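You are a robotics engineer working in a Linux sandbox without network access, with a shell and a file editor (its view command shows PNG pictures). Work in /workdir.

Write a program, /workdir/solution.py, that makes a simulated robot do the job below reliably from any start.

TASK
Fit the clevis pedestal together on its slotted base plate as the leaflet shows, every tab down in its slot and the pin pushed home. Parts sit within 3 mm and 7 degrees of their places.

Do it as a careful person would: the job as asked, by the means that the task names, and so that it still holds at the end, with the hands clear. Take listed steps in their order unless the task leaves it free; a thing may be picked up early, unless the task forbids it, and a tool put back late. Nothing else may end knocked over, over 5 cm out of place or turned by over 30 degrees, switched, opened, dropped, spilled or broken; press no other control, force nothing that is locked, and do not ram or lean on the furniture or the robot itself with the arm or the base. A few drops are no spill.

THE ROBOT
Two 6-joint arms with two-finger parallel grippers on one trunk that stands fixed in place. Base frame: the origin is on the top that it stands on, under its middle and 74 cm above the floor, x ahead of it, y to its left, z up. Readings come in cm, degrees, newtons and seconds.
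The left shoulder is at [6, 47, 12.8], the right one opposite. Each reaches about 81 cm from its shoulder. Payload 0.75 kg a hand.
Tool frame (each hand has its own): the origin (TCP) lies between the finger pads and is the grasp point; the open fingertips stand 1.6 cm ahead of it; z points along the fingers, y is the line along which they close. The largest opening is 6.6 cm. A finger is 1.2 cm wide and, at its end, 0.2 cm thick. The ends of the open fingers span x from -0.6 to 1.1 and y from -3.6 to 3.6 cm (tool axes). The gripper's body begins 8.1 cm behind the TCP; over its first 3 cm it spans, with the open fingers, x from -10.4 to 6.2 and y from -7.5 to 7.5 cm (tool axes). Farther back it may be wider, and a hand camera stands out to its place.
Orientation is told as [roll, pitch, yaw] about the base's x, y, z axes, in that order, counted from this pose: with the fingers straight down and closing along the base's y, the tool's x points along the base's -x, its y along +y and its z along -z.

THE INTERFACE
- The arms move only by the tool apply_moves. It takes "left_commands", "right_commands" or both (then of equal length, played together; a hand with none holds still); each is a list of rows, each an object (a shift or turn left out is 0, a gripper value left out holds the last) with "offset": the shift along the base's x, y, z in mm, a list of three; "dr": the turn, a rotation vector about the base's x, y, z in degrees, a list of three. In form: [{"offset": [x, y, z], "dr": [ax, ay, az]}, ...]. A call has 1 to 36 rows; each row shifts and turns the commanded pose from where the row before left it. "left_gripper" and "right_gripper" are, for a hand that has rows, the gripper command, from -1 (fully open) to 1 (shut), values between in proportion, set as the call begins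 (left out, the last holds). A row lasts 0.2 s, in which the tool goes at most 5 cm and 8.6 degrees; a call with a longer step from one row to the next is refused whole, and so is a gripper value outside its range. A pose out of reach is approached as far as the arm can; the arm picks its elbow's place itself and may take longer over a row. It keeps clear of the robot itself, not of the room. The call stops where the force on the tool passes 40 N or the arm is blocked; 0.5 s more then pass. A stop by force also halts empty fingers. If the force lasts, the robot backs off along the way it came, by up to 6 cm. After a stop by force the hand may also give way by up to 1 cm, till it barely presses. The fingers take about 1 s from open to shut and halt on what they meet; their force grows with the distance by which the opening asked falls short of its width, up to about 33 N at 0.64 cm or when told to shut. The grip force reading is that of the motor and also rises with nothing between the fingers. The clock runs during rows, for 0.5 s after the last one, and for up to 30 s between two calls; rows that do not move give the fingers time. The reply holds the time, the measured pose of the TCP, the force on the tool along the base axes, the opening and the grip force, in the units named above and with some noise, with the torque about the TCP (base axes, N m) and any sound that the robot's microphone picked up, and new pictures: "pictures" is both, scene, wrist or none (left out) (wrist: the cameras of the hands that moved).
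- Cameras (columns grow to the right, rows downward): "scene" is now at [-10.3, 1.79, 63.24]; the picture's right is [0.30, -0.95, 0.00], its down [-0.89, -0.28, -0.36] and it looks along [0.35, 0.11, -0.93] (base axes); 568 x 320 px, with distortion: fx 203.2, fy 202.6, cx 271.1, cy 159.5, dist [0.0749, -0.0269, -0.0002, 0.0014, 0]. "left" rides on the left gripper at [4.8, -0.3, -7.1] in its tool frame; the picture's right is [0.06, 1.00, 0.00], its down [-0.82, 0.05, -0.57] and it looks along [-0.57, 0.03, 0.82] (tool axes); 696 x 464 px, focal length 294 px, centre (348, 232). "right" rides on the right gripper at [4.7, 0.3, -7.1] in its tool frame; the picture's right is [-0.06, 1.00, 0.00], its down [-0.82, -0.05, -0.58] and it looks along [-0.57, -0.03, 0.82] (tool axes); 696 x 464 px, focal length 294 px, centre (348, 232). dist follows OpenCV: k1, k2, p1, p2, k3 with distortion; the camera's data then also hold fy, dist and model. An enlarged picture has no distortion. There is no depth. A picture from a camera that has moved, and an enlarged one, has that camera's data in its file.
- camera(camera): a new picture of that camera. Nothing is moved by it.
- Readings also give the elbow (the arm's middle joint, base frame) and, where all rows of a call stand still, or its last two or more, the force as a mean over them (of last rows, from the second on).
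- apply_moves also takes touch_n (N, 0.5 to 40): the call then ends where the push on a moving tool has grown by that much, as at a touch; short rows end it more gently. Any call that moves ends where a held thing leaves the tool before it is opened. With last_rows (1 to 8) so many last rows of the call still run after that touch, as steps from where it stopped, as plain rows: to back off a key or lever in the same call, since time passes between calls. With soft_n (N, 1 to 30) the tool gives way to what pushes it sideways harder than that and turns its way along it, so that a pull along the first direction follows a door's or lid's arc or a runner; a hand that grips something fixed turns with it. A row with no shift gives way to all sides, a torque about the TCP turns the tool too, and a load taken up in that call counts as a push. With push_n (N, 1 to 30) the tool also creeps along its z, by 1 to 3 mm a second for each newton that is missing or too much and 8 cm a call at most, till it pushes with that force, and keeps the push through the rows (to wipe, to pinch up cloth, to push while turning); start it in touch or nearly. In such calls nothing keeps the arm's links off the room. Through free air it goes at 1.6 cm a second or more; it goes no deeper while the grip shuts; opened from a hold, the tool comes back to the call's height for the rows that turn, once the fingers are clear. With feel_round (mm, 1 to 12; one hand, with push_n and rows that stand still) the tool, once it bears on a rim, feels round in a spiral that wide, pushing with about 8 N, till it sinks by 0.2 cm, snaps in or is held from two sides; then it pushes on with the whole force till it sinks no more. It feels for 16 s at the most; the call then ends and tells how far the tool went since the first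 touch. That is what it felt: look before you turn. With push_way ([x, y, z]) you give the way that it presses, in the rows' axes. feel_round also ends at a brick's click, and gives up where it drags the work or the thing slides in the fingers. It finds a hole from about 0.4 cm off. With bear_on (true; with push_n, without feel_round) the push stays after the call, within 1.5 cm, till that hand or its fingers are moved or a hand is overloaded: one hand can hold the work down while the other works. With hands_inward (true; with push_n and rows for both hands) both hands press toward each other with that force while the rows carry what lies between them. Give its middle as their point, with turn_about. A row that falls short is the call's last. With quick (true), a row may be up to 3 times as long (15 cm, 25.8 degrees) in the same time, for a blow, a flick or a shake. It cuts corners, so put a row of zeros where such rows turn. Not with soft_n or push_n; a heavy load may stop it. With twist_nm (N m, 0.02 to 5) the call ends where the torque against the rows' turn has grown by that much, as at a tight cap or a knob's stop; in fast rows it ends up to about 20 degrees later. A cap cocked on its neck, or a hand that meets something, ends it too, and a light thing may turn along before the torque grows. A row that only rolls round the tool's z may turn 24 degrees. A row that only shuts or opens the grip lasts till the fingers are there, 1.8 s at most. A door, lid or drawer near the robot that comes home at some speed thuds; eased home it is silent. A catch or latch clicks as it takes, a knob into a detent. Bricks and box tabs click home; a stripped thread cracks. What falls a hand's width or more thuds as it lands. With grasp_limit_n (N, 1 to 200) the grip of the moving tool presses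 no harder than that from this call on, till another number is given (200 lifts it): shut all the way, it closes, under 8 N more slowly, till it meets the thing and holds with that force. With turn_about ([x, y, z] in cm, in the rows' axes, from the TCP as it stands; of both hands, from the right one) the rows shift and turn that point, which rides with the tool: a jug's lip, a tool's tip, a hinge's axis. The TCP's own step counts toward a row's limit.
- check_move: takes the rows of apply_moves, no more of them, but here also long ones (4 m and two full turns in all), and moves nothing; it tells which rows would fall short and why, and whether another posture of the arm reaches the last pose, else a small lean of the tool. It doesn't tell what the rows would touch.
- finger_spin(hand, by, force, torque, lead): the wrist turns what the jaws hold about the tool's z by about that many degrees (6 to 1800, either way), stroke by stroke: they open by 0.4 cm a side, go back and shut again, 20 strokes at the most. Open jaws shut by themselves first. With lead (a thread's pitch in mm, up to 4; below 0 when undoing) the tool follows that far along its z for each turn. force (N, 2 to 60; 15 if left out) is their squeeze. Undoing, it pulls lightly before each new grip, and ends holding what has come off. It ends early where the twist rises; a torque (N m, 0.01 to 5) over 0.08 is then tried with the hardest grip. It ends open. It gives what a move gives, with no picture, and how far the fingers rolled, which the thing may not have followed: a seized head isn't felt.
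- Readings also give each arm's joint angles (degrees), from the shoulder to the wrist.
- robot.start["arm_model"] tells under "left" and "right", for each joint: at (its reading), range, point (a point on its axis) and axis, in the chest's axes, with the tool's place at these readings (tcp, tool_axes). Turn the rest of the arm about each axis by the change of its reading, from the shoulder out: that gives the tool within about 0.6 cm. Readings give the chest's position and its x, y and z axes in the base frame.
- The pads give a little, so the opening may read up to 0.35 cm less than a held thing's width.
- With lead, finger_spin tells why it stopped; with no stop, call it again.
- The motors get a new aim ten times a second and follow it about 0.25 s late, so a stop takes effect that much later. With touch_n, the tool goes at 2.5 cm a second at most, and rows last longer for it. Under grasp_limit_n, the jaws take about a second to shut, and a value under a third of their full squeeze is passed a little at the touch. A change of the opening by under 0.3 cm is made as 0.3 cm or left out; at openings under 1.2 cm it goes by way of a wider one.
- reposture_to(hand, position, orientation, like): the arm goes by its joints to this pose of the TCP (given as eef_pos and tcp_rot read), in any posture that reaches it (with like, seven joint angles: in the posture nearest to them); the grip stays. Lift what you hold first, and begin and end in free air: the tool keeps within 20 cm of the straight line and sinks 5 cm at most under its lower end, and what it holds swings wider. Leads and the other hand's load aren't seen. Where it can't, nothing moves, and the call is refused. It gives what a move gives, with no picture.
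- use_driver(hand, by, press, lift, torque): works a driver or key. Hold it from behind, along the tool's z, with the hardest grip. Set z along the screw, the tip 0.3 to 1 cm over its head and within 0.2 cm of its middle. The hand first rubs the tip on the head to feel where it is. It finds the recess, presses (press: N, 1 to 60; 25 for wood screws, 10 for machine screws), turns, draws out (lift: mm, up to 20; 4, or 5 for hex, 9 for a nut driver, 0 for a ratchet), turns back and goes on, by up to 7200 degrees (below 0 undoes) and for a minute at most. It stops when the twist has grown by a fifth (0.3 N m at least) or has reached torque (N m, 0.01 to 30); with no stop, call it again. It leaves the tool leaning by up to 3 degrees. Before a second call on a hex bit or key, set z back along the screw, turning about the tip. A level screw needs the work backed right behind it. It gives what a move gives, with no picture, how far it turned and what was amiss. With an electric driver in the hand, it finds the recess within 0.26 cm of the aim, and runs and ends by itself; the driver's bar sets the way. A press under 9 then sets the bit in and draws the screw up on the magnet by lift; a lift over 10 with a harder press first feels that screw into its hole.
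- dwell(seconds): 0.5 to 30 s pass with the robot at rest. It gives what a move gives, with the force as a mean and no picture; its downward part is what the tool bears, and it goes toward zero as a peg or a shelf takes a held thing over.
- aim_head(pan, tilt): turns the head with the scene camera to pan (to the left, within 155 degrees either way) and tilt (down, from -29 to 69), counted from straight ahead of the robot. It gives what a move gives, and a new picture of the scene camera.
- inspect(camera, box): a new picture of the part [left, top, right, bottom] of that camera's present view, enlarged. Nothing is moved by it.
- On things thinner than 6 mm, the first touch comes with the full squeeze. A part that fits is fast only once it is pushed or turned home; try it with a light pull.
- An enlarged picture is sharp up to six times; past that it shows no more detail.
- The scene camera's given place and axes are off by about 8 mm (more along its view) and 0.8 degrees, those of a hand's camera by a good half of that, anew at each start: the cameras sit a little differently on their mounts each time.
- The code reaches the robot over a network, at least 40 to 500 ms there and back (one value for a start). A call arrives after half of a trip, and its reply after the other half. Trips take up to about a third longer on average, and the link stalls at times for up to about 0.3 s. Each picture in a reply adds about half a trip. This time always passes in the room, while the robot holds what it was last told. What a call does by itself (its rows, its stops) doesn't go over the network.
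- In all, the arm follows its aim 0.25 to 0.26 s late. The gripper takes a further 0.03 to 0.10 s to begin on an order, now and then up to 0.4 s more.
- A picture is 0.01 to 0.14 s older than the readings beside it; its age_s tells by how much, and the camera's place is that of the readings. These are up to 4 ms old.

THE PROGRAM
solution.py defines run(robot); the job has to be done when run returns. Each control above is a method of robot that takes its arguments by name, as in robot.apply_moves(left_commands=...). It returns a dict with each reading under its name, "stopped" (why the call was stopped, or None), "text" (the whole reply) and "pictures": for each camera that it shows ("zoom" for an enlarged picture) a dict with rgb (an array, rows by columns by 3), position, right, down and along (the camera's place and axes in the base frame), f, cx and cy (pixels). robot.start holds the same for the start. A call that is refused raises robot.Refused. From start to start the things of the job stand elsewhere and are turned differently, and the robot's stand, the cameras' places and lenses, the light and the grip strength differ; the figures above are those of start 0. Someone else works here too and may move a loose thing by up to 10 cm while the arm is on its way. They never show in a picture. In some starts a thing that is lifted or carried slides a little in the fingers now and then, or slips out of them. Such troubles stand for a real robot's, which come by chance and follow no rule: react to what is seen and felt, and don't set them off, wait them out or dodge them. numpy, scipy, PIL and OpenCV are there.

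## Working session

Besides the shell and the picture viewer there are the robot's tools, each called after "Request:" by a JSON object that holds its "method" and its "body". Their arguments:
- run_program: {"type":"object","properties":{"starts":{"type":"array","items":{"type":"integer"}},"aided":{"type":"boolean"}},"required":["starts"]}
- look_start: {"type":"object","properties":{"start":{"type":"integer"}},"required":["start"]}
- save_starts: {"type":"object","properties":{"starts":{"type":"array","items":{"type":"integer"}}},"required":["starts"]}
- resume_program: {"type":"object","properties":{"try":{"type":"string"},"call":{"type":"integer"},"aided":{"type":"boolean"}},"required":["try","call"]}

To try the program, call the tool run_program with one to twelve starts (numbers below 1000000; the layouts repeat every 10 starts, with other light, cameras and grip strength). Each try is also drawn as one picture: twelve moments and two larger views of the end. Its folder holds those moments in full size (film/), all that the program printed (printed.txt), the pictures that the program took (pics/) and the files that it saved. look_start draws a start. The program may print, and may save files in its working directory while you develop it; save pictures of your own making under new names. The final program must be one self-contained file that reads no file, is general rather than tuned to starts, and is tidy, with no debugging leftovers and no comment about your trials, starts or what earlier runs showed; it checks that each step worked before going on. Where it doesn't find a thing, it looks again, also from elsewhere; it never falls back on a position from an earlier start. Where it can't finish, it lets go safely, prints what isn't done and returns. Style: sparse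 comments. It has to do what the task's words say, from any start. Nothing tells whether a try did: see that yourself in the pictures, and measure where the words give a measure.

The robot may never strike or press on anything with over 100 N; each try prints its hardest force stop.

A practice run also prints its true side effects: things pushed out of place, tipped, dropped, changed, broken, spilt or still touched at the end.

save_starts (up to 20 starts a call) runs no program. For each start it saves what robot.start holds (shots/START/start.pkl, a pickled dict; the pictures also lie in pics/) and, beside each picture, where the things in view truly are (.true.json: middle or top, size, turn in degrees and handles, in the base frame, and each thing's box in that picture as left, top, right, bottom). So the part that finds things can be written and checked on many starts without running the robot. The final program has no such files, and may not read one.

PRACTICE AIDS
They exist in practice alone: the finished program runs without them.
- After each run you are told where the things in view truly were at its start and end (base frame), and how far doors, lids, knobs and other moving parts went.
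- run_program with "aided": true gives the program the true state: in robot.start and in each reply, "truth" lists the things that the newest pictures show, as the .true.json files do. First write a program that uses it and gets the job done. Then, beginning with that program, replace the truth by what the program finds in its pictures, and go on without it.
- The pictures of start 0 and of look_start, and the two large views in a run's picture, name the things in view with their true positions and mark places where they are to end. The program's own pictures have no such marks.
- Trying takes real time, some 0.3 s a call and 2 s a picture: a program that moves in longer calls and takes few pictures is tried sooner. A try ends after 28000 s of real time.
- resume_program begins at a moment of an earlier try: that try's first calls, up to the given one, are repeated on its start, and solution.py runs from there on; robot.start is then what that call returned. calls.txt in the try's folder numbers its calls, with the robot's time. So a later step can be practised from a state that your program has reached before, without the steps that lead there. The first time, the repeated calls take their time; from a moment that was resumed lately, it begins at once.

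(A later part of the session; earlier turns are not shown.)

View /workdir/runs/013_start6/o000.jpg

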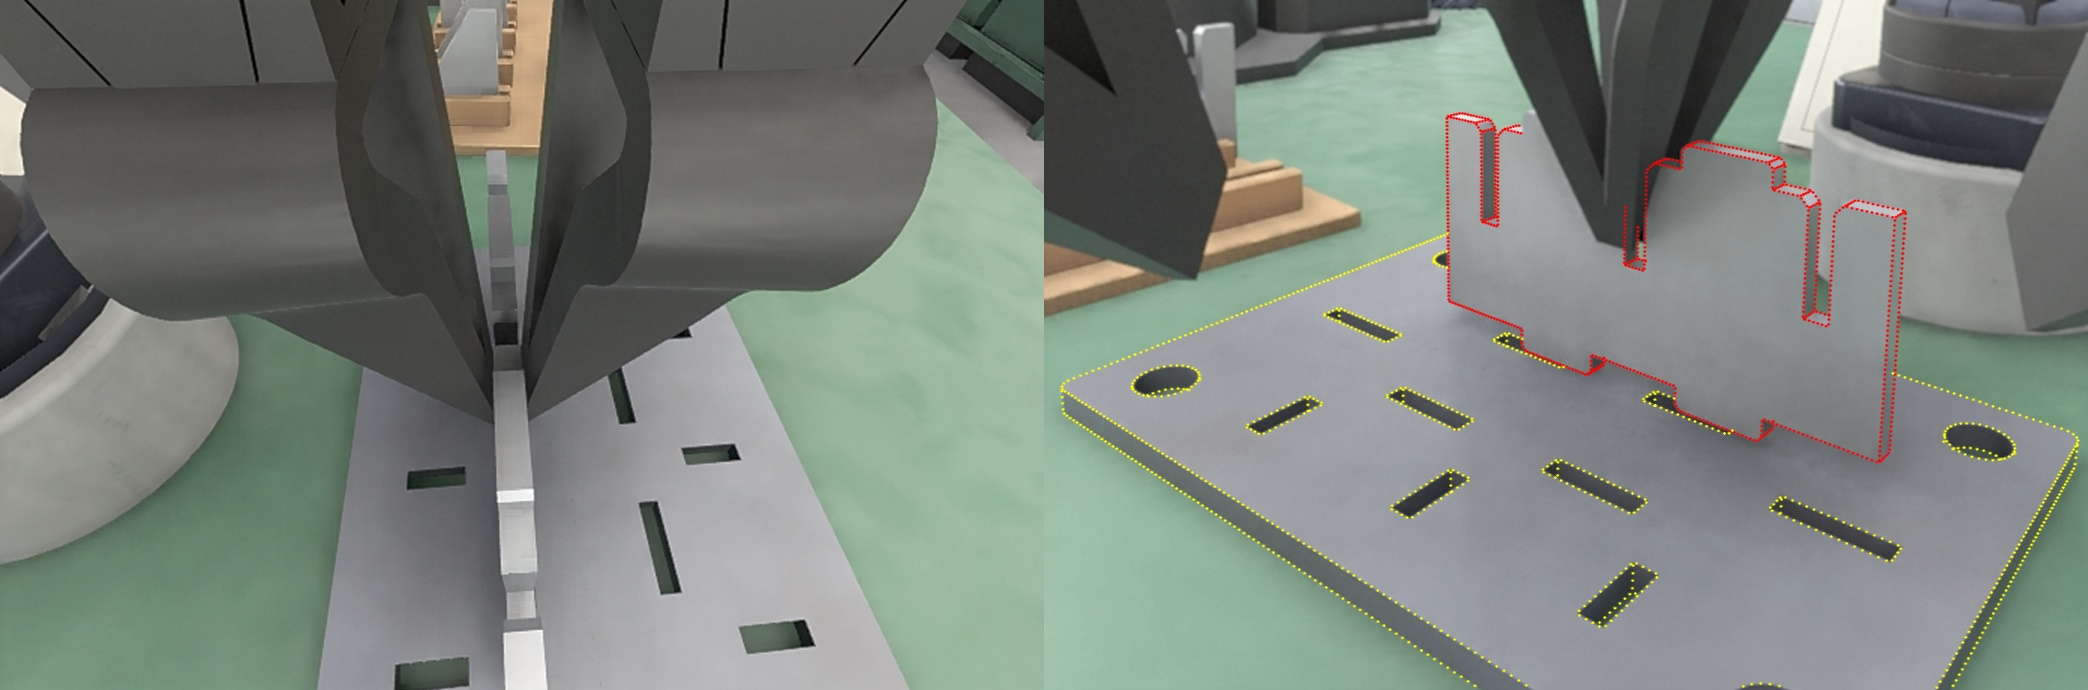

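```bash
cd /workdir && ls -la . src dev && wc -l src/*.py && cat build.py
```

```text
.:
total 96
drwxr-xr-x  8 agent agent  4096 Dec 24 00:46 .
drwxr-xr-x 22 root  root   4096 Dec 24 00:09 ..
-rw-r--r--  1 agent agent   173 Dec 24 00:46 build.py
drwxr-xr-x  2 agent agent  4096 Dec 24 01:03 dev
-rw-r--r--  1 agent agent   526 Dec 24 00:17 leaf.py
-rw-r--r--  1 agent agent   579 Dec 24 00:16 mont.py
drwxr-xr-x  2 agent agent  4096 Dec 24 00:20 pics
drwxr-xr-x 21 agent agent  4096 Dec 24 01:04 runs
drwxr-xr-x 22 agent agent  4096 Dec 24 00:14 shots
-rw-r--r--  1 agent agent 48879 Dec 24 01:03 solution.py
drwxr-xr-x  2 agent agent  4096 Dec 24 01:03 src
drwxr-xr-x  3 agent agent  4096 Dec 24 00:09 start0

dev:
total 102168
drwxr-xr-x 2 agent agent     4096 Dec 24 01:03 .
drwxr-xr-x 8 agent agent     4096 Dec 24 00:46 ..
-rw-r--r-- 1 agent agent      673 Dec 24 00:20 an1.py
-rw-r--r-- 1 agent agent  5257586 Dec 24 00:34 cal.pkl
-rw-r--r-- 1 agent agent     1046 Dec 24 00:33 cal1.py
-rw-r--r-- 1 agent agent     1574 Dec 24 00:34 cal2.py
-rw-r--r-- 1 agent agent 99249765 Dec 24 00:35 calviews.pkl
-rw-r--r-- 1 agent agent     1726 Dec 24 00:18 exp_base.py
-rw-r--r-- 1 agent agent     1537 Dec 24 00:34 fing.py
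-rw-r--r-- 1 agent agent     1453 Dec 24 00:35 fing2.py
-rw-r--r-- 1 agent agent      863 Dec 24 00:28 g.py
-rw-r--r-- 1 agent agent     3188 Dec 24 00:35 geo1.py
-rw-r--r-- 1 agent agent     3983 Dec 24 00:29 geo2.py
-rw-r--r-- 1 agent agent     1413 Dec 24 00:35 geo3.py
-rw-r--r-- 1 agent agent     2255 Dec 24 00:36 geo4.py
-rw-r--r-- 1 agent agent      827 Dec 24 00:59 hv.py
-rw-r--r-- 1 agent agent     1299 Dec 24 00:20 kin.py
-rw-r--r-- 1 agent agent      649 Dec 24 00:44 kq.py
-rw-r--r-- 1 agent agent     1000 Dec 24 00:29 lib.py
-rw-r--r-- 1 agent agent      538 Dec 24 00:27 lp.py
-rw-r--r-- 1 agent agent      830 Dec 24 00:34 mounts.pkl
-rw-r--r-- 1 agent agent      917 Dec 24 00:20 plot.py
-rw-r--r-- 1 agent agent      733 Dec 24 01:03 pv.py
-rw-r--r-- 1 agent agent     1826 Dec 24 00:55 x_hand.py
-rw-r--r-- 1 agent agent      745 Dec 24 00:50 x_id.py
-rw-r--r-- 1 agent agent     4570 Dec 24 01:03 x_ins.py
-rw-r--r-- 1 agent agent     1032 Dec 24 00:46 x_settle.py

src:
total 68
drwxr-xr-x 2 agent agent  4096 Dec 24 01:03 .
drwxr-xr-x 8 agent agent  4096 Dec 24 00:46 ..
-rw-r--r-- 1 agent agent  1945 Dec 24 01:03 a_geom.py
-rw-r--r-- 1 agent agent  9373 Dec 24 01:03 b_shape.py
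-rw-r--r-- 1 agent agent  1765 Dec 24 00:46 c_parts.py
-rw-r--r-- 1 agent agent 10474 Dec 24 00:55 d_vision.py
-rw-r--r-- 1 agent agent  9202 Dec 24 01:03 e_arm.py
-rw-r--r-- 1 agent agent  5932 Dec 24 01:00 f_rig.py
-rw-r--r-- 1 agent agent  5618 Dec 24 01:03 g_bench.py
   84 src/a_geom.py
  241 src/b_shape.py
   28 src/c_parts.py
  201 src/d_vision.py
  204 src/e_arm.py
  118 src/f_rig.py
  114 src/g_bench.py
  990 total
import glob,sys
files=sorted(glob.glob('/workdir/src/[a-y]_*.py'))+sys.argv[1:]
open('/workdir/solution.py','w').write(''.join(open(f).read() for f in files).rstrip()+'\n')
```

```bash
cd /workdir && cat src/a_geom.py src/b_shape.py src/c_parts.py
```

```text
"""Fits the clevis pedestal together: edge models track the parts, one hand sets them, the other watches.

Lengths are in mm and angles in radians; poses are 4x4 matrices in the base frame.
"""
from functools import cached_property
from itertools import product

import cv2
import numpy as np
from scipy.spatial import ConvexHull
from scipy.spatial.transform import Rotation

DEG = np.pi / 180
X, Y, Z = np.eye(3)


# ---------------------------------------------------------------- geometry

def rot(w):
    return cv2.Rodrigues(np.asarray(w, float))[0]


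def rotvec(R):
    return Rotation.from_matrix(R[:3, :3]).as_rotvec()


def pose(p=(0, 0, 0), R=None):
    T = np.eye(4)
    T[:3, 3] = p
    if R is not None:
        T[:3, :3] = R
    return T


def level(x, y, z, yaw=0.0):
    return pose((x, y, z), rot(Z * yaw))


def inv(T):
    return pose(-T[:3, :3].T @ T[:3, 3], T[:3, :3].T)


def carry(T, p):
    return np.asarray(p, float) @ T[:3, :3].T + T[:3, 3]


def shifted(T, d):
    return pose(T[:3, 3] + d, T[:3, :3])


def motion(twist, pivot):
    """The rigid motion that turns by twist[3:] about the pivot and shifts by twist[:3]."""
    R = rot(twist[3:])
    return pose(pivot + twist[:3] - R @ pivot, R)


def gap(A, B):
    """Shift and turn that lead from pose B to pose A."""
    return np.r_[A[:3, 3] - B[:3, 3], rotvec(A[:3, :3] @ B[:3, :3].T)]


def yaw_of(T):
    return np.arctan2(T[1, 0], T[0, 0])


def wrap(a, period=2 * np.pi):
    return (a + period / 2) % period - period / 2


def norm(v):
    return float(np.linalg.norm(v))


def unit(v):
    return v / (np.linalg.norm(v, axis=-1, keepdims=True) + 1e-12)


def spread(mm, degrees, axes=None):
    """Square root of a pose covariance with these deviations along and about the axes."""
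    R = np.eye(3) if axes is None else axes[:3, :3]
    sigma = np.r_[np.ones(3) * mm, np.ones(3) * degrees * DEG]
    return (np.kron(np.eye(2), R) * sigma)[:, sigma > 0]


# ---------------------------------------------------------------- shapes

FLAT = np.eye(3)
UPRIGHT = np.array([X, Z, -Y]).T
LENGTHWISE = np.array([Y, Z, X]).T


def pieces(length, step):
    n = max(1, round(length / step))
    return [((i + 0.5) / n, length / n) for i in range(n)]


def thinned(points, cell):
    return points[np.unique(np.floor(points / cell), axis=0, return_index=True)[1]]


class Section:
    """A solid that is given by a plane outline with holes."""
    CELL = 0.2

    def __init__(self, loops, axes, step):
        self.loops = []
        for k, loop in enumerate(np.array(loop, float) for loop in loops):
            area = cv2.contourArea(loop.astype(np.float32), oriented=True)
            self.loops.append(loop if (area > 0) == (k == 0) else loop[::-1])
        self.axes, self.step, self.corner = axes, step, self.loops[0].min(0) - self.CELL
        mask = np.zeros(np.ceil(np.ptp(self.loops[0], axis=0) / self.CELL).astype(int)[::-1] + 3, np.uint8)
        for k, loop in enumerate(self.loops):
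            corners = np.round((loop - self.corner) / self.CELL * 16).astype(np.int32)
            cv2.fillPoly(mask, [corners], int(k == 0), shift=4)
        self.solid = cv2.erode(mask, np.ones((3, 3), np.uint8), iterations=2).astype(bool)

    def corners(self):
        """Each corner with the side after it and the direction of the side before it."""
        for loop in self.loops:
            sides = np.roll(loop, -1, 0) - loop
            yield from zip(loop, sides, unit(np.roll(sides, 1, 0)))

    def edges(self):
        """Rows of point, tangent, both faces' normals, length and kind (0 convex, 1 concave, 2 smooth)."""
        rows = np.array(list(self.rows()))
        rows[:, :12] = (rows[:, :12].reshape(-1, 4, 3) @ self.axes.T).reshape(-1, 12)
        return rows

    def hides(self, eye, points):
        eye = eye @ self.axes
        ray = points @ self.axes - eye
        ray[np.abs(ray) < 1e-9] = 1e-9
        a, b = (self.low + 0.2 - eye) / ray, (self.high - 0.2 - eye) / ray
        near = np.maximum(np.minimum(a, b).max(1), 0)
        far = np.minimum(np.maximum(a, b).min(1), 1 - 0.5 / np.linalg.norm(ray, axis=1))
        hidden = near < far
        if hidden.any():
            t = near[hidden, None] + (far - near)[hidden, None] * np.linspace(0, 1, 20)
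            cell = (self.flatten(eye + t[..., None] * ray[hidden, None]) - self.corner) / self.CELL + 0.5
            cell = cell.astype(int).clip(0, np.array(self.solid.shape[::-1]) - 1)
            hidden[hidden] = self.solid[cell[..., 1], cell[..., 0]].any(1)
        return hidden


class Prism(Section):
    """The outline drawn out from w0 to w1 along the third axis."""

    def __init__(self, loops, w0, w1, axes=FLAT, step=1.5):
        super().__init__(loops, axes, step)
        self.low, self.high = np.r_[self.loops[0].min(0), w0], np.r_[self.loops[0].max(0), w1]

    def flatten(self, p):
        return p[..., :2]

    def cloud(self):
        inside = np.argwhere(self.solid[::15, ::15])[:, ::-1] * 15 * self.CELL + self.corner
        faces = [np.c_[inside, np.full(len(inside), w)] @ self.axes.T for w in (self.low[2], self.high[2])]
        return thinned(np.vstack([self.edges()[:, :3], *faces]), 3)

    def rows(self):
        w0, w1 = self.low[2], self.high[2]
        for a, side, s in self.corners():
            t = unit(side)
            for part, length in pieces(norm(side), self.step):
                for w, up in ((w0, -1), (w1, 1)):
                    yield [*(a + side * part), w, *t, 0, 0, 0, up, t[1], -t[0], 0, length, 0]
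            kind = 2 if s @ t > np.cos(32 * DEG) else int(s[0] * t[1] < s[1] * t[0])
            for part, length in pieces(w1 - w0, self.step):
                yield [*a, w0 + (w1 - w0) * part, 0, 0, 1, s[1], -s[0], 0, t[1], -t[0], 0, length, kind]


class Lathe(Section):
    """An outline of radius and height, spun about the third axis."""

    def __init__(self, profile, axes=FLAT, step=1.5):
        super().__init__([profile], axes, step)
        (_, w0), (r, w1) = self.loops[0].min(0), self.loops[0].max(0)
        self.low, self.high = np.array([-r, -r, w0]), np.array([r, r, w1])

    def flatten(self, p):
        return np.stack([np.hypot(p[..., 0], p[..., 1]), p[..., 2]], -1)

    def cloud(self):
        return thinned(self.edges()[:, :3], 3)

    def rows(self):
        def spun(r, w, angle):
            return r * np.cos(angle), r * np.sin(angle), w

        half = np.pi / 48
        for a, side, s in self.corners():
            t = unit(side)
            for angle in np.arange(48) * 2 * half:
                if a[0] > 0:
                    yield [*spun(*a, angle), *spun(1, 0, angle + np.pi / 2), *spun(s[1], -s[0], angle),
                           *spun(t[1], -t[0], angle), 2 * half * a[0], int(s[0] * t[1] < s[1] * t[0])]
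                for part, length in pieces(norm(side), self.step) if side[1] else ():
                    yield [*spun(*(a + side * part), angle), *spun(*t, angle), *spun(t[1], -t[0], angle - half),
                           *spun(t[1], -t[0], angle + half), length, 2]


class Hull:
    """A convex body that has no edges to look for."""

    def __init__(self, corners):
        self.hull = ConvexHull(corners)
        planes = np.unique(self.hull.equations.round(4), axis=0)
        self.normals, self.offsets = planes[:, :3], planes[:, 3]

    def edges(self):
        return np.zeros((0, 14))

    def cloud(self):
        points = []
        for a, b, c in self.hull.points[self.hull.simplices]:
            n = int(max(norm(a - b), norm(b - c), norm(c - a)) / 14) + 1
            points += [a + (b - a) * i / n + (c - a) * j / n for i in range(n + 1) for j in range(n + 1 - i)]
        return thinned(np.vstack([self.hull.points, points]), 8)

    def distance(self, points):
        return (points @ self.normals.T + self.offsets).max(1)

    def hides(self, eye, points):
        rate = (points - eye) @ self.normals.T
        rate[np.abs(rate) < 1e-9] = 1e-9
        t = -(self.normals @ eye + self.offsets) / rate
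        return np.where(rate < 0, t, 0).max(1) < np.where(rate > 0, t, 1).min(1).clip(None, 1)


class Wire:
    """A line that shows from every side and hides nothing."""

    def __init__(self, corners, step=1.5):
        self.corners, self.step = np.array(corners, float), step

    def edges(self):
        return np.array([[*(a + (b - a) * part), *unit(b - a), *Z, *-Z, length, 0]
                         for a, b in zip(self.corners, self.corners[1:])
                         for part, length in pieces(norm(b - a), self.step)])

    def hides(self, eye, points):
        return np.zeros(len(points), bool)


class Shape:
    def __init__(self, *solids):
        self.solids = solids
        self.rows = np.vstack([solid.edges() for solid in solids])

    @cached_property
    def cloud(self):
        return np.vstack([solid.cloud() for solid in self.solids])

    @cached_property
    def envelope(self):
        low, high = self.cloud.min(0), self.cloud.max(0)
        return Shape(Hull(list(product(*zip(low, high)))))

    def outline(self, eye):
        """Points, tangents and lengths of the edges that are turned toward the eye."""
        rows = self.rows
        to_eye = eye - rows[:, :3]
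        a, b = (to_eye * rows[:, 6:9]).sum(1) > 0, (to_eye * rows[:, 9:12]).sum(1) > 0
        rows = rows[np.choose(rows[:, 13].astype(int), [a | b, a & b, a ^ b])]
        return rows[:, :3], rows[:, 3:6], rows[:, 12]


class Body:
    def __init__(self, shape, T, name=''):
        self.shape, self.T, self.name = shape, T, name

    @property
    def at(self):
        return self.T[:3, 3]

    @property
    def cloud(self):
        return carry(self.T, self.shape.cloud)

    def hides(self, eye, points):
        back = inv(self.T)
        eye, points = carry(back, eye), carry(back, points)
        return np.any([solid.hides(eye, points) for solid in self.shape.solids], axis=0)


def clearance(hulls, points):
    """How near the points come to bodies that are made of hulls."""
    return min(solid.distance(local).min(initial=1e3) for body in hulls
               for local in [carry(inv(body.T), points)] for solid in body.shape.solids)


def block(x0, x1, y0, y1, z0, z1):
    return [(x, y, z) for x in (x0, x1) for y in (y0, y1) for z in (z0, z1)]


def arc(x, y, rx, ry, start, end, n):
    a = np.linspace(start, end, n) * DEG
    return list(zip(x + rx * np.cos(a), y + ry * np.sin(a)))


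def circle(x, y, r, n=32):
    return arc(x, y, r, r, 0, 360, n + 1)[:-1]


def box(x, y, w, h):
    return [(x - w / 2, y - h / 2), (x + w / 2, y - h / 2), (x + w / 2, y + h / 2), (x - w / 2, y + h / 2)]


def rounded(w, h, r):
    corners = [(1, 1), (-1, 1), (-1, -1), (1, -1)]
    return [p for k, (i, j) in enumerate(corners)
            for p in arc(i * (w / 2 - r), j * (h / 2 - r), r, r, 90 * k, 90 * k + 90, 5)]


def tab(x, width, z, reach, chamfer=1.2):
    """Outline of a tab on the edge at z, from left to right."""
    a, b, c = x - width / 2, x + width / 2, z + reach - np.sign(reach) * chamfer
    return [(a, z), (a, c), (a + chamfer, z + reach), (b - chamfer, z + reach), (b, c), (b, z)]


def notch(x, width, z, end, lead=2.0):
    a, b, c = x - width / 2, x + width / 2, z + np.sign(end - z) * lead
    return [(a - lead, z), (a, c), (a, end), (b, end), (b, c), (b + lead, z)]


# ---------------------------------------------------------------- the parts

PLATE, TAB, WEB = 6.0, 5.5, 50.0
PAIR = (-1, 1)


def upright(outline, *holes, thickness=5.0):
    return Shape(Prism([outline, *holes], -thickness / 2, thickness / 2, UPRIGHT, 1.0))


WEB_SLOTS = [box(23 * i, 18 * j, 22.5, 5.5) for i in PAIR for j in PAIR]
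BASE = Shape(Prism([rounded(190, 130, 3.5), *WEB_SLOTS, *(box(66 * i, 0, 24.5, 5.5) for i in PAIR),
                    *(box(45 * i, 40 * j, 5.5, 16.5) for i in (-1, 0, 1) for j in PAIR),
                    *(circle(78 * i, 48 * j, 7.25) for i in PAIR for j in PAIR)], -PLATE, 0))
TOP = Shape(Prism([rounded(120, 56, 3.2), *WEB_SLOTS, *(box(13 * i, 0, 6.5, 20.5) for i in PAIR)], -3, 3, step=1.0))
LONG = upright([(-60, 0), *tab(-23, 22, 0, -TAB), *tab(23, 22, 0, -TAB), (60, 0)]
               + [(-60, WEB), *notch(-45, 5.6, WEB, 24.7), *tab(-23, 22, WEB, TAB), *notch(0, 5.6, WEB, 24.7),
                  *tab(23, 22, WEB, TAB), *notch(45, 5.6, WEB, 24.7), (60, WEB)][::-1])
CROSS = upright([(-55, 0), *tab(-40, 16, 0, -TAB), *notch(-18, 5.6, 0, 25.3), *notch(18, 5.6, 0, 25.3),
                 *tab(40, 16, 0, -TAB), (55, 0), (55, 8), (28, WEB), (-28, WEB), (-55, 8)])
GUSSET = upright([(-20, 0), *tab(-2, 24, 0, -TAB), (20, 0), (20, 8), (-8, 44), (-20, 44)])
LUG_SIDE = [(22, 0), (19.9, 27.5), (18.1, 34.5), (13.7, 40.5), (7.3, 44.5)]
LUG = upright([*tab(0, 20, 0, -TAB), *LUG_SIDE, (0, 46), *((-x, z) for x, z in LUG_SIDE[::-1])],
              circle(0, 26, 8.4), thickness=6.0)
BOSS = Shape(Lathe([(4.4, -TAB), (5.8, -TAB), (7, -4.3), (7, 0), (11, 0), (11, 13), (10, 14), (5.3, 14), (4.4, 13.1)]))
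PIN = Shape(Lathe([(0, -14), (10.5, -14), (12, -12.5), (12, 0), (8, 0), (8, 53.5), (5.5, 56), (0, 56)], LENGTHWISE))
```

```bash
cd /workdir && cat src/d_vision.py src/e_arm.py
```

```text
# ---------------------------------------------------------------- seeing

BINS = 8


def camera_pose(picture):
    axes = np.array([picture['right'], picture['down'], picture['along']]).T
    return pose(np.array(picture['position']) * 10, Rotation.from_matrix(axes).as_matrix())


class View:
    """A picture, its camera and its edges."""

    def __init__(self, picture, name=''):
        self.name, self.q, self.rgb = name, None, np.ascontiguousarray(picture['rgb'])
        self.f, self.centre = picture['f'], np.array([picture['cx'], picture['cy']]) - 0.5
        self.told = self.T = camera_pose(picture)
        self.size = np.array(self.rgb.shape[1::-1])
        tone = cv2.GaussianBlur(self.rgb.astype(np.float32), (0, 0), 0.7)
        self.gx = cv2.Scharr(tone, cv2.CV_32F, 1, 0, scale=1 / 32)
        self.gy = cv2.Scharr(tone, cv2.CV_32F, 0, 1, scale=1 / 32)
        light = cv2.blur(cv2.cvtColor(tone, cv2.COLOR_RGB2GRAY), (5, 5)) + 60
        grain = np.median(np.linalg.norm(self.gx[::3, ::3], axis=2) / light[::3, ::3])
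        self.faint = light * np.float32(max(0.007, 2.5 * grain))
        self._distances = None

    @property
    def eye(self):
        return self.T[:3, 3]

    def project(self, points):
        p = carry(inv(self.T), points)
        return p[..., :2] / np.maximum(p[..., 2:], 1) * self.f + self.centre

    def on_plane(self, pixel, z):
        pixel = np.asarray(pixel, float)
        ray = np.concatenate([(pixel - self.centre) / self.f, np.ones_like(pixel[..., :1])], -1) @ self.T[:3, :3].T
        return self.eye + ray * (z - self.eye[2]) / ray[..., 2:]

    def distances(self):
        """For each direction of edge, every pixel's distance to the nearest such edge."""
        if self._distances is None:
            add = np.ones((1, 3), np.float32)
            xx, yy, xy = (cv2.transform(a * b, add) for a, b in
                          ((self.gx, self.gx), (self.gy, self.gy), (self.gx, self.gy)))
            angle = 0.5 * np.arctan2(2 * xy, xx - yy)
            strength = np.sqrt(np.hypot(xx - yy, 2 * xy)) * (100 / self.faint)
            edge = cv2.Canny((strength * np.cos(angle)).astype(np.int16), (strength * np.sin(angle)).astype(np.int16),
                             90, 170, L2gradient=True) > 0
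            rows, cols = np.nonzero(edge)
            maps = []
            for k in range(BINS):
                alike = np.abs(wrap(angle[rows, cols] - k * np.pi / BINS, np.pi)) < 0.9 * np.pi / BINS
                clear = np.ones(edge.shape, np.uint8)
                clear[rows[alike], cols[alike]] = 0
                maps.append(cv2.distanceTransform(clear, cv2.DIST_L2, 3))
            self._distances = np.minimum(np.array(maps), 99)
        return self._distances

    def crossings(self, pixels, normals, reach, count=3):
        """Offsets and weights of the clearest edges along each normal."""
        steps = np.arange(-reach - 1, reach + 1.5, 0.5)
        along = normals[:, ::-1] * [-1, 1]
        grid = (pixels[:, None, None] + along[:, None, None] * np.array([-1.0, 0, 1])[:, None, None]
                + normals[:, None, None] * steps[:, None]).astype(np.float32).reshape(len(pixels), -1, 2)
        gx, gy = (cv2.remap(g, grid, None, cv2.INTER_CUBIC).reshape(len(pixels), 3, -1, 3).mean(1)
                  for g in (self.gx, self.gy))
        nx, ny = normals[:, 0, None, None], normals[:, 1, None, None]
        across = np.linalg.norm(gx * nx + gy * ny, axis=2)
        askew = np.linalg.norm(gx * ny - gy * nx, axis=2)[:, 1:-1]
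        a, b, c = across[:, :-2], across[:, 1:-1], across[:, 2:]
        nearby = cv2.dilate(across, np.ones((1, 13), np.uint8))[:, 1:-1]
        height = np.where((b > a) & (b >= c) & (b > 1.5 * askew) & (b > 0.3 * nearby), b, 0)
        offset = steps[1:-1] + 0.25 * (a - c) / np.minimum(a - 2 * b + c, -1e-9) * (height > 0)
        best = np.argsort(-height, axis=1)[:, :count]
        u, v = pixels.clip(0, self.size - 1).astype(int).T
        height = (np.take_along_axis(height, best, 1) / self.faint[v, u, None]) ** 3
        return np.take_along_axis(offset, best, 1), height / (height + 1)


class Trace:
    """The visible edge points of some bodies in one view, and how they move with the bodies."""

    def __init__(self, view, bodies, others, limit=900):
        self.view = view
        parts = []
        for body in bodies:
            p, t, length = body.shape.outline(carry(inv(body.T), view.eye))
            parts.append(np.c_[carry(body.T, p), t @ body.T[:3, :3].T, length])
        rows = np.vstack(parts)
        pixels = view.project(rows[:, :3])
        ahead = (rows[:, :3] - view.eye) @ view.T[:3, 2] > 15
        rows = rows[ahead & (pixels > 4).all(1) & (pixels < view.size - 5).all(1)]
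        for body in list(bodies) + list(others):
            if len(rows):
                rows = rows[~body.hides(view.eye, rows[:, :3])]
        if len(rows) > limit:
            rows = rows[np.random.default_rng(0).choice(len(rows), limit, replace=False)]
        self.points, self.tangents, self.lengths = rows[:, :3], rows[:, 3:6], rows[:, 6]

    def place(self, move, pivot):
        """Pixels, normals, weights and the pixels' derivatives by a twist about the pivot."""
        view = self.view
        points = carry(move, self.points)
        R = view.T[:3, :3]
        p = (points - view.eye) @ R
        depth = np.maximum(p[:, 2:], 5)
        flat = p[:, :2] / depth
        shift = (R.T[None, :2] - flat[:, :, None] * R[:, 2]) * (view.f / depth)[:, :, None]
        along = np.einsum('nij,nj->ni', shift, self.tangents @ move[:3, :3].T)
        weights = np.minimum(np.linalg.norm(along, axis=1) * self.lengths / 4, 1)
        rates = np.concatenate([shift, np.cross((points - pivot)[:, None], shift)], axis=2)
        return flat * view.f + view.centre, unit(along)[:, ::-1] * [1, -1], weights, rates


class Fit:
    """A motion that lays models on their pictures: its share of matched edge, amount and covariance."""

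    def __init__(self, move, z, share=0.0, amount=0.0, score=-1e9, cov=None, shares=()):
        self.move, self.z, self.share, self.amount = move, z, share, amount
        self.score, self.cov, self.shares = score, cov, shares


def guesses(traces, S, pivot, count, rounds=5, crowd=1200):
    """Distinct promising motions, by annealed sampling on the edge distance maps."""
    rng = np.random.default_rng(1)
    data = []
    for trace in traces:
        pixels, normals, weights, rates = trace.place(np.eye(4), pivot)
        pick = rng.permutation(len(pixels))[:200]
        bins = np.round(np.arctan2(normals[pick, 1], normals[pick, 0]) * BINS / np.pi).astype(int) % BINS
        data.append((trace.view, pixels[pick].astype(np.float32), (rates[pick] @ S).astype(np.float32), bins,
                     (weights[pick] * len(pixels) / len(pick)).astype(np.float32)))
    total = sum(d[4].sum() for d in data)
    metric = sum(np.einsum('nik,nil,n->kl', d[2], d[2], d[4]) for d in data) / total
    gains, ways = np.linalg.eigh(metric)
    gains = np.sqrt(np.maximum(gains, 1e-9))

    def cost(z, cap):
        value = 0.004 * (z ** 2).sum(1)
        for view, pixels, rates, bins, weights in data:
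            u, v = ((pixels[:, k] + z.astype(np.float32) @ rates[:, k].T + 0.5).clip(0, view.size[k] - 1)
                    .astype(np.int32) for k in (0, 1))
            found = view.distances().ravel()[(bins * view.size[1] + v) * view.size[0] + u]
            value += np.minimum(found, cap) @ weights / (cap * total)
        return value

    z = rng.normal(size=(2 * crowd, S.shape[1])) * 1.2
    z[0] = 0
    for k, cap in enumerate(np.geomspace(np.clip(0.7 * gains.max(), 3, 14), 2.5, rounds)):
        z = z[np.argsort(cost(z, cap))[:400]]
        seen, kept = z @ ways * gains, []
        free = np.ones(len(z), bool)
        while free.any() and len(kept) < (count if k == rounds - 1 else 24):
            kept.append(int(free.argmax()))
            free &= np.linalg.norm(seen - seen[kept[-1]], axis=1) > 0.6 * cap
        z = z[kept]
        if k < rounds - 1:
            noise = rng.normal(size=(crowd, len(gains))) * np.minimum(0.25 * cap / gains, 0.6) @ ways.T
            z = np.vstack([z, z[(len(z) * rng.random(crowd) ** 1.5).astype(int)] + noise])
    return list(z)


def polish(traces, S, pivot, z):
    """Robust least squares on the edges near the guess z."""
    for reach, widths in ((5, (2.2, 1.6, 1.2)), (3, (1.0, 0.8, 0.7, 0.6))):
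        rates, offsets, strengths, weights = [], [], [], []
        for trace in traces:
            pixels, normals, w, rate = trace.place(motion(S @ z, pivot), pivot + (S @ z)[:3])
            found = trace.view.crossings(pixels, normals, reach)
            rates.append(np.einsum('ni,nij->nj', normals, rate) @ S)
            offsets.append(found[0])
            strengths.append(found[1])
            weights.append(w)
        ends = np.cumsum([len(w) for w in weights])[:-1]
        rates, offsets, strengths, weights = map(np.concatenate, (rates, offsets, strengths, weights))
        step = np.zeros_like(z)
        for width in widths:
            near = strengths * np.exp(-0.5 * ((offsets - (rates @ step)[:, None]) / width) ** 2)
            belief = near / (near.sum(1, keepdims=True) + 0.2) * weights[:, None] * 0.4 / width ** 2
            info = rates.T @ (rates * belief.sum(1)[:, None]) + np.eye(len(z))
            step = np.linalg.solve(info, rates.T @ (belief * offsets).sum(1) - z)
        z = z + step
    match = weights * (strengths * np.exp(-0.5 * ((offsets - (rates @ step)[:, None]) / 0.9) ** 2)).max(1)
    shares = [m.sum() / w.sum() for m, w in zip(np.split(match, ends), np.split(weights, ends))]
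    return Fit(motion(S @ z, pivot), z, match.sum() / weights.sum(), match.sum(),
               match.sum() - 0.7 * z @ z, S @ np.linalg.inv(info) @ S.T, shares)


def fit(views, bodies, others, S, pivot=None, tries=4, **search):
    """The motion of the bodies, within the spread S, that suits all views best."""
    pivot = bodies[0].at.copy() if pivot is None else pivot
    others = [body for body in others if body not in bodies]
    traces = [t for t in (Trace(view, bodies, others) for view in views) if len(t.points) > 5]
    zero = np.zeros(S.shape[1])
    if not traces:
        return Fit(np.eye(4), zero, cov=S @ S.T)
    starts = [zero] + (guesses(traces, S, pivot, tries, **search) if tries else [])
    return max((polish(traces, S, pivot, z) for z in starts), key=lambda found: found.score)


# ---------------------------------------------------------------- the arms

DOWN = np.diag([-1.0, 1, -1])
WIDEST = 66.0
JOINTS = [0, 1, 3, 4, 5, 6]
STIFFNESS = np.array([57, 160, 175, 52, 120, 8]) * 1000.0


class Trouble(Exception):
    pass


class Link:
    """The robot and its newest readings."""

    def __init__(self, robot):
        self.robot, self.readings = robot, robot.start

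    def call(self, control, **arguments):
        try:
            reply = getattr(self.robot, control)(**arguments)
        except self.robot.Refused as refusal:
            raise Trouble(f'{control} was refused: {refusal}')
        if 'left_eef_pos' in reply:
            self.readings = reply
        return reply


class Chain:
    """An arm's kinematics."""

    def __init__(self, model, chest):
        self.rest, self.limits = (np.array(model[key])[JOINTS] * DEG for key in ('at', 'range'))
        self.axes, self.points = unit(np.array(model['axis'])[JOINTS]), np.array(model['point'])[JOINTS] * 10 + chest
        self.tool = pose(np.array(model['tcp']) * 10 + chest,
                         Rotation.from_matrix(np.array(model['tool_axes']).T).as_matrix())
        self.shoulder, elbow, wrist = self.points[[1, 2, 4]]
        self.wrist = carry(inv(self.tool), wrist)
        self.span = norm(elbow - self.shoulder) + norm(wrist - elbow)

    def frames(self, q):
        """The tool's pose, and each joint's axis and a point on it."""
        R, t, axes, points = np.eye(3), np.zeros(3), np.empty((6, 3)), np.empty((6, 3))
        for k, angle in enumerate(q - self.rest):
            axes[k], points[k] = R @ self.axes[k], R @ self.points[k] + t
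            R = R @ rot(self.axes[k] * angle)
            t = points[k] - R @ self.points[k]
        return pose(t, R) @ self.tool, axes, points

    def forward(self, q):
        return self.frames(q)[0]

    def twists(self, q, pivot):
        _, axes, points = self.frames(q)
        return np.vstack([np.cross(axes, pivot - points).T, axes.T])

    def inverse(self, T, q):
        for _ in range(40):
            now, axes, points = self.frames(q)
            J = np.vstack([np.cross(axes, now[:3, 3] - points).T / 300, axes.T])
            step = np.linalg.solve(J.T @ J + 1e-7 * np.eye(6), J.T @ (gap(T, now) / [300, 300, 300, 1, 1, 1]))
            size = np.abs(step).max()
            q = q + step * min(1, 0.5 / (size + 1e-12))
            if size < 1e-5:
                break
        return q

    def posture(self, T):
        """Joint angles that reach T with room to spare, or None."""
        ray = carry(T, self.wrist) - self.shoulder
        if norm(ray) > 0.985 * self.span or norm(ray[:2]) < 110:
            return None
        q = self.inverse(T, np.array([np.arctan2(ray[1], ray[0]) * self.axes[0, 2], 0.3, 1.5, 0, 1.2, 0]))
        q = wrap(q if wrap(q[4]) > 0 else q * [1, 1, 1, 1, -1, 1] + [0, 0, 0, np.pi, 0, np.pi])
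        inside = (q > self.limits[:, 0] + 4 * DEG).all() and (q < self.limits[:, 1] - 4 * DEG).all()
        regular = q[4] > 15 * DEG and abs(q[3]) < 120 * DEG
        return q if inside and regular and norm(gap(T, self.forward(q))) < 0.01 else None


class Arm:
    """Moves one hand to true poses, allowing for the offsets, the sag and the friction of its joints."""

    def __init__(self, link, name):
        self.link, self.name = link, name
        start = link.robot.start
        self.chain = Chain(start['arm_model'][name], np.array(start['chest position']) * 10)
        self.side = np.sign(self.chain.shoulder[1])
        self.offsets = np.zeros(6)
        self.aim = self.told()
        self.lag = np.array([[0, -0.9, -0.5, 0, -0.2, 0], [0.3, 0.7, 0.55, 0.2, 0.17, 0.35]]).T * DEG
        self.lag_cov = np.tile(np.diag([0.3, 0.15]) ** 2 * DEG ** 2, (6, 1, 1))
        self.drift = np.zeros(6)
        self.opening, self.load, self.hold = WIDEST, None, None

    def reading(self, key):
        return np.array(self.link.readings[f'{self.name}_{key}'], float)

    def told(self):
        turn = Rotation.from_euler('xyz', self.reading('tcp_rot'), degrees=True).as_matrix()
        return pose(self.reading('eef_pos') * 10, turn @ DOWN)

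    def joints(self, told=None):
        return self.chain.inverse(self.told() if told is None else told, self.reading('joint angles')[JOINTS] * DEG)

    @property
    def T(self):
        return self.chain.forward(self.joints() + self.offsets)

    @property
    def width(self):
        return float(self.reading('width')) * 10

    def reaches(self, T):
        return self.chain.posture(T) is not None

    def anchor(self, position):
        """Goes to a pose by the joints, after which the commanded pose is known exactly."""
        self.link.call('reposture_to', hand=self.name, position=[v / 10 for v in position], orientation=[0, 0, 0])
        self.aim, self.drift = pose(position, DOWN), np.zeros(6)

    def send(self, aims, **options):
        """Plays the commanded poses, one to a row; tells whether they all ran."""
        rows = []
        for aim in aims:
            step = gap(aim, self.aim)
            count = int(max(norm(step[:3]) / 48, norm(step[3:]) / (8.3 * DEG))) + 1
            rows += [{'offset': (step[:3] / count).tolist(), 'dr': (step[3:] / DEG / count).tolist()}] * count
            self.aim = aim
        options[self.name + '_gripper'] = float(np.clip(1 - 2 * self.opening / WIDEST, -1, 1))
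        for first in range(0, len(rows), 36):
            options[self.name + '_commands'] = rows[first:first + 36]
            stopped = self.link.call('apply_moves', **options)['stopped']
            if stopped:
                self.aim, self.drift = self.told(), np.zeros(6)
                raise Trouble(stopped)

    def grip(self, opening, **options):
        self.opening = opening
        self.send([self.aim], **options)
        self.lag_cov[:, 0, 0] += (0.1 * DEG) ** 2

    def follow(self, path, start=None, learn=True):
        """Leads the joints through the path, each commanded ahead by what it is known to trail."""
        first = before = self.joints() if start is None else start
        aims = []
        for q in path:
            self.drift = np.clip(self.drift + (q - before) / (0.02 * DEG), -1, 1)
            aims.append(self.chain.forward(q + self.lag[:, 0] + self.lag[:, 1] * self.drift))
            before = q
        self.send(aims)
        far = min(norm((before - first)[1:5]), 0.5)
        self.lag_cov += np.diag([0.04 + 0.5 * far, 0.02 + 0.05 * far]) ** 2 * DEG ** 2
        short = before - self.joints()
        for k in np.nonzero((np.abs(self.drift) == 1) & (np.abs(short) < 1.5 * DEG) & learn)[0]:
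            h, cov = np.array([1, self.drift[k]]), self.lag_cov[k]
            gain = cov @ h / (h @ cov @ h + ((0.07 + 0.2 * far) * DEG) ** 2)
            self.lag[k] += gain * short[k]
            self.lag_cov[k] = cov - np.outer(gain, h @ cov)

    def line(self, q, goal, speed, finish):
        """Joint angles along a straight line, with steps that begin gently and end at about finish mm."""
        q, end = q + self.offsets, self.chain.posture(goal)
        start = self.chain.forward(q)
        if end is None or norm(gap(goal, start) / [60, 60, 60, 0.3, 0.3, 0.3]) < 1:
            end = self.chain.inverse(goal, q)
        if norm(gap(goal, self.chain.forward(end))) > 0.1:
            raise Trouble(f'a pose is out of the {self.name} arm\'s reach')
        length = max(norm(gap(goal, start)[:3]), 280 * norm(gap(goal, start)[3:]), 200 * np.abs(end - q).max(), 0.01)
        left, step = [0.0], min(finish, speed)
        while left[-1] + step < length:
            left.append(left[-1] + step)
            step = min(1.7 * step, speed, max(0.5 * (length - left[-1]), 8))
        path = []
        for part in 1 - np.array(left[::-1]) / length:
            between = q + (end - q) * part
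            T = pose(start[:3, 3] + (goal - start)[:3, 3] * part, self.chain.forward(between)[:3, :3])
            path.append(self.chain.inverse(T, between) - self.offsets)
        return path

    def move(self, *goals, speed=40.0, finish=1.0, learn=True):
        path = [self.joints()]
        for k, goal in enumerate(goals, 1):
            path += self.line(path[-1], goal, speed, finish if k == len(goals) else 6.0)
        self.follow(path[1:], learn=learn)

    def bear(self, steps, point):
        """Plays rows of a tool pose and the force and torque that the tool is to exert at one of its points."""
        q, aims = self.joints() + self.offsets, []
        for T, wrench in steps:
            q = self.chain.inverse(T, q)
            strain = self.chain.twists(q, carry(T, point)).T @ np.r_[wrench, 0, 0, 0][:6] / STIFFNESS
            aims.append(self.chain.forward(q - self.offsets + self.lag[:, 0] + strain))
        self.drift = np.zeros(6)
        self.send(aims)

    def settle(self, goal, within=0.6, point=(0, 0, 0), tries=4):
        """Corrects until the given point of the tool is that near to its place."""
        for _ in range(tries):
            T = self.T
            if norm(carry(T, point) - carry(goal, point)) < within and norm(gap(T, goal)[3:]) < 0.7 * within * DEG:
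                break
            self.move(goal, speed=3.0, finish=0.5)
```

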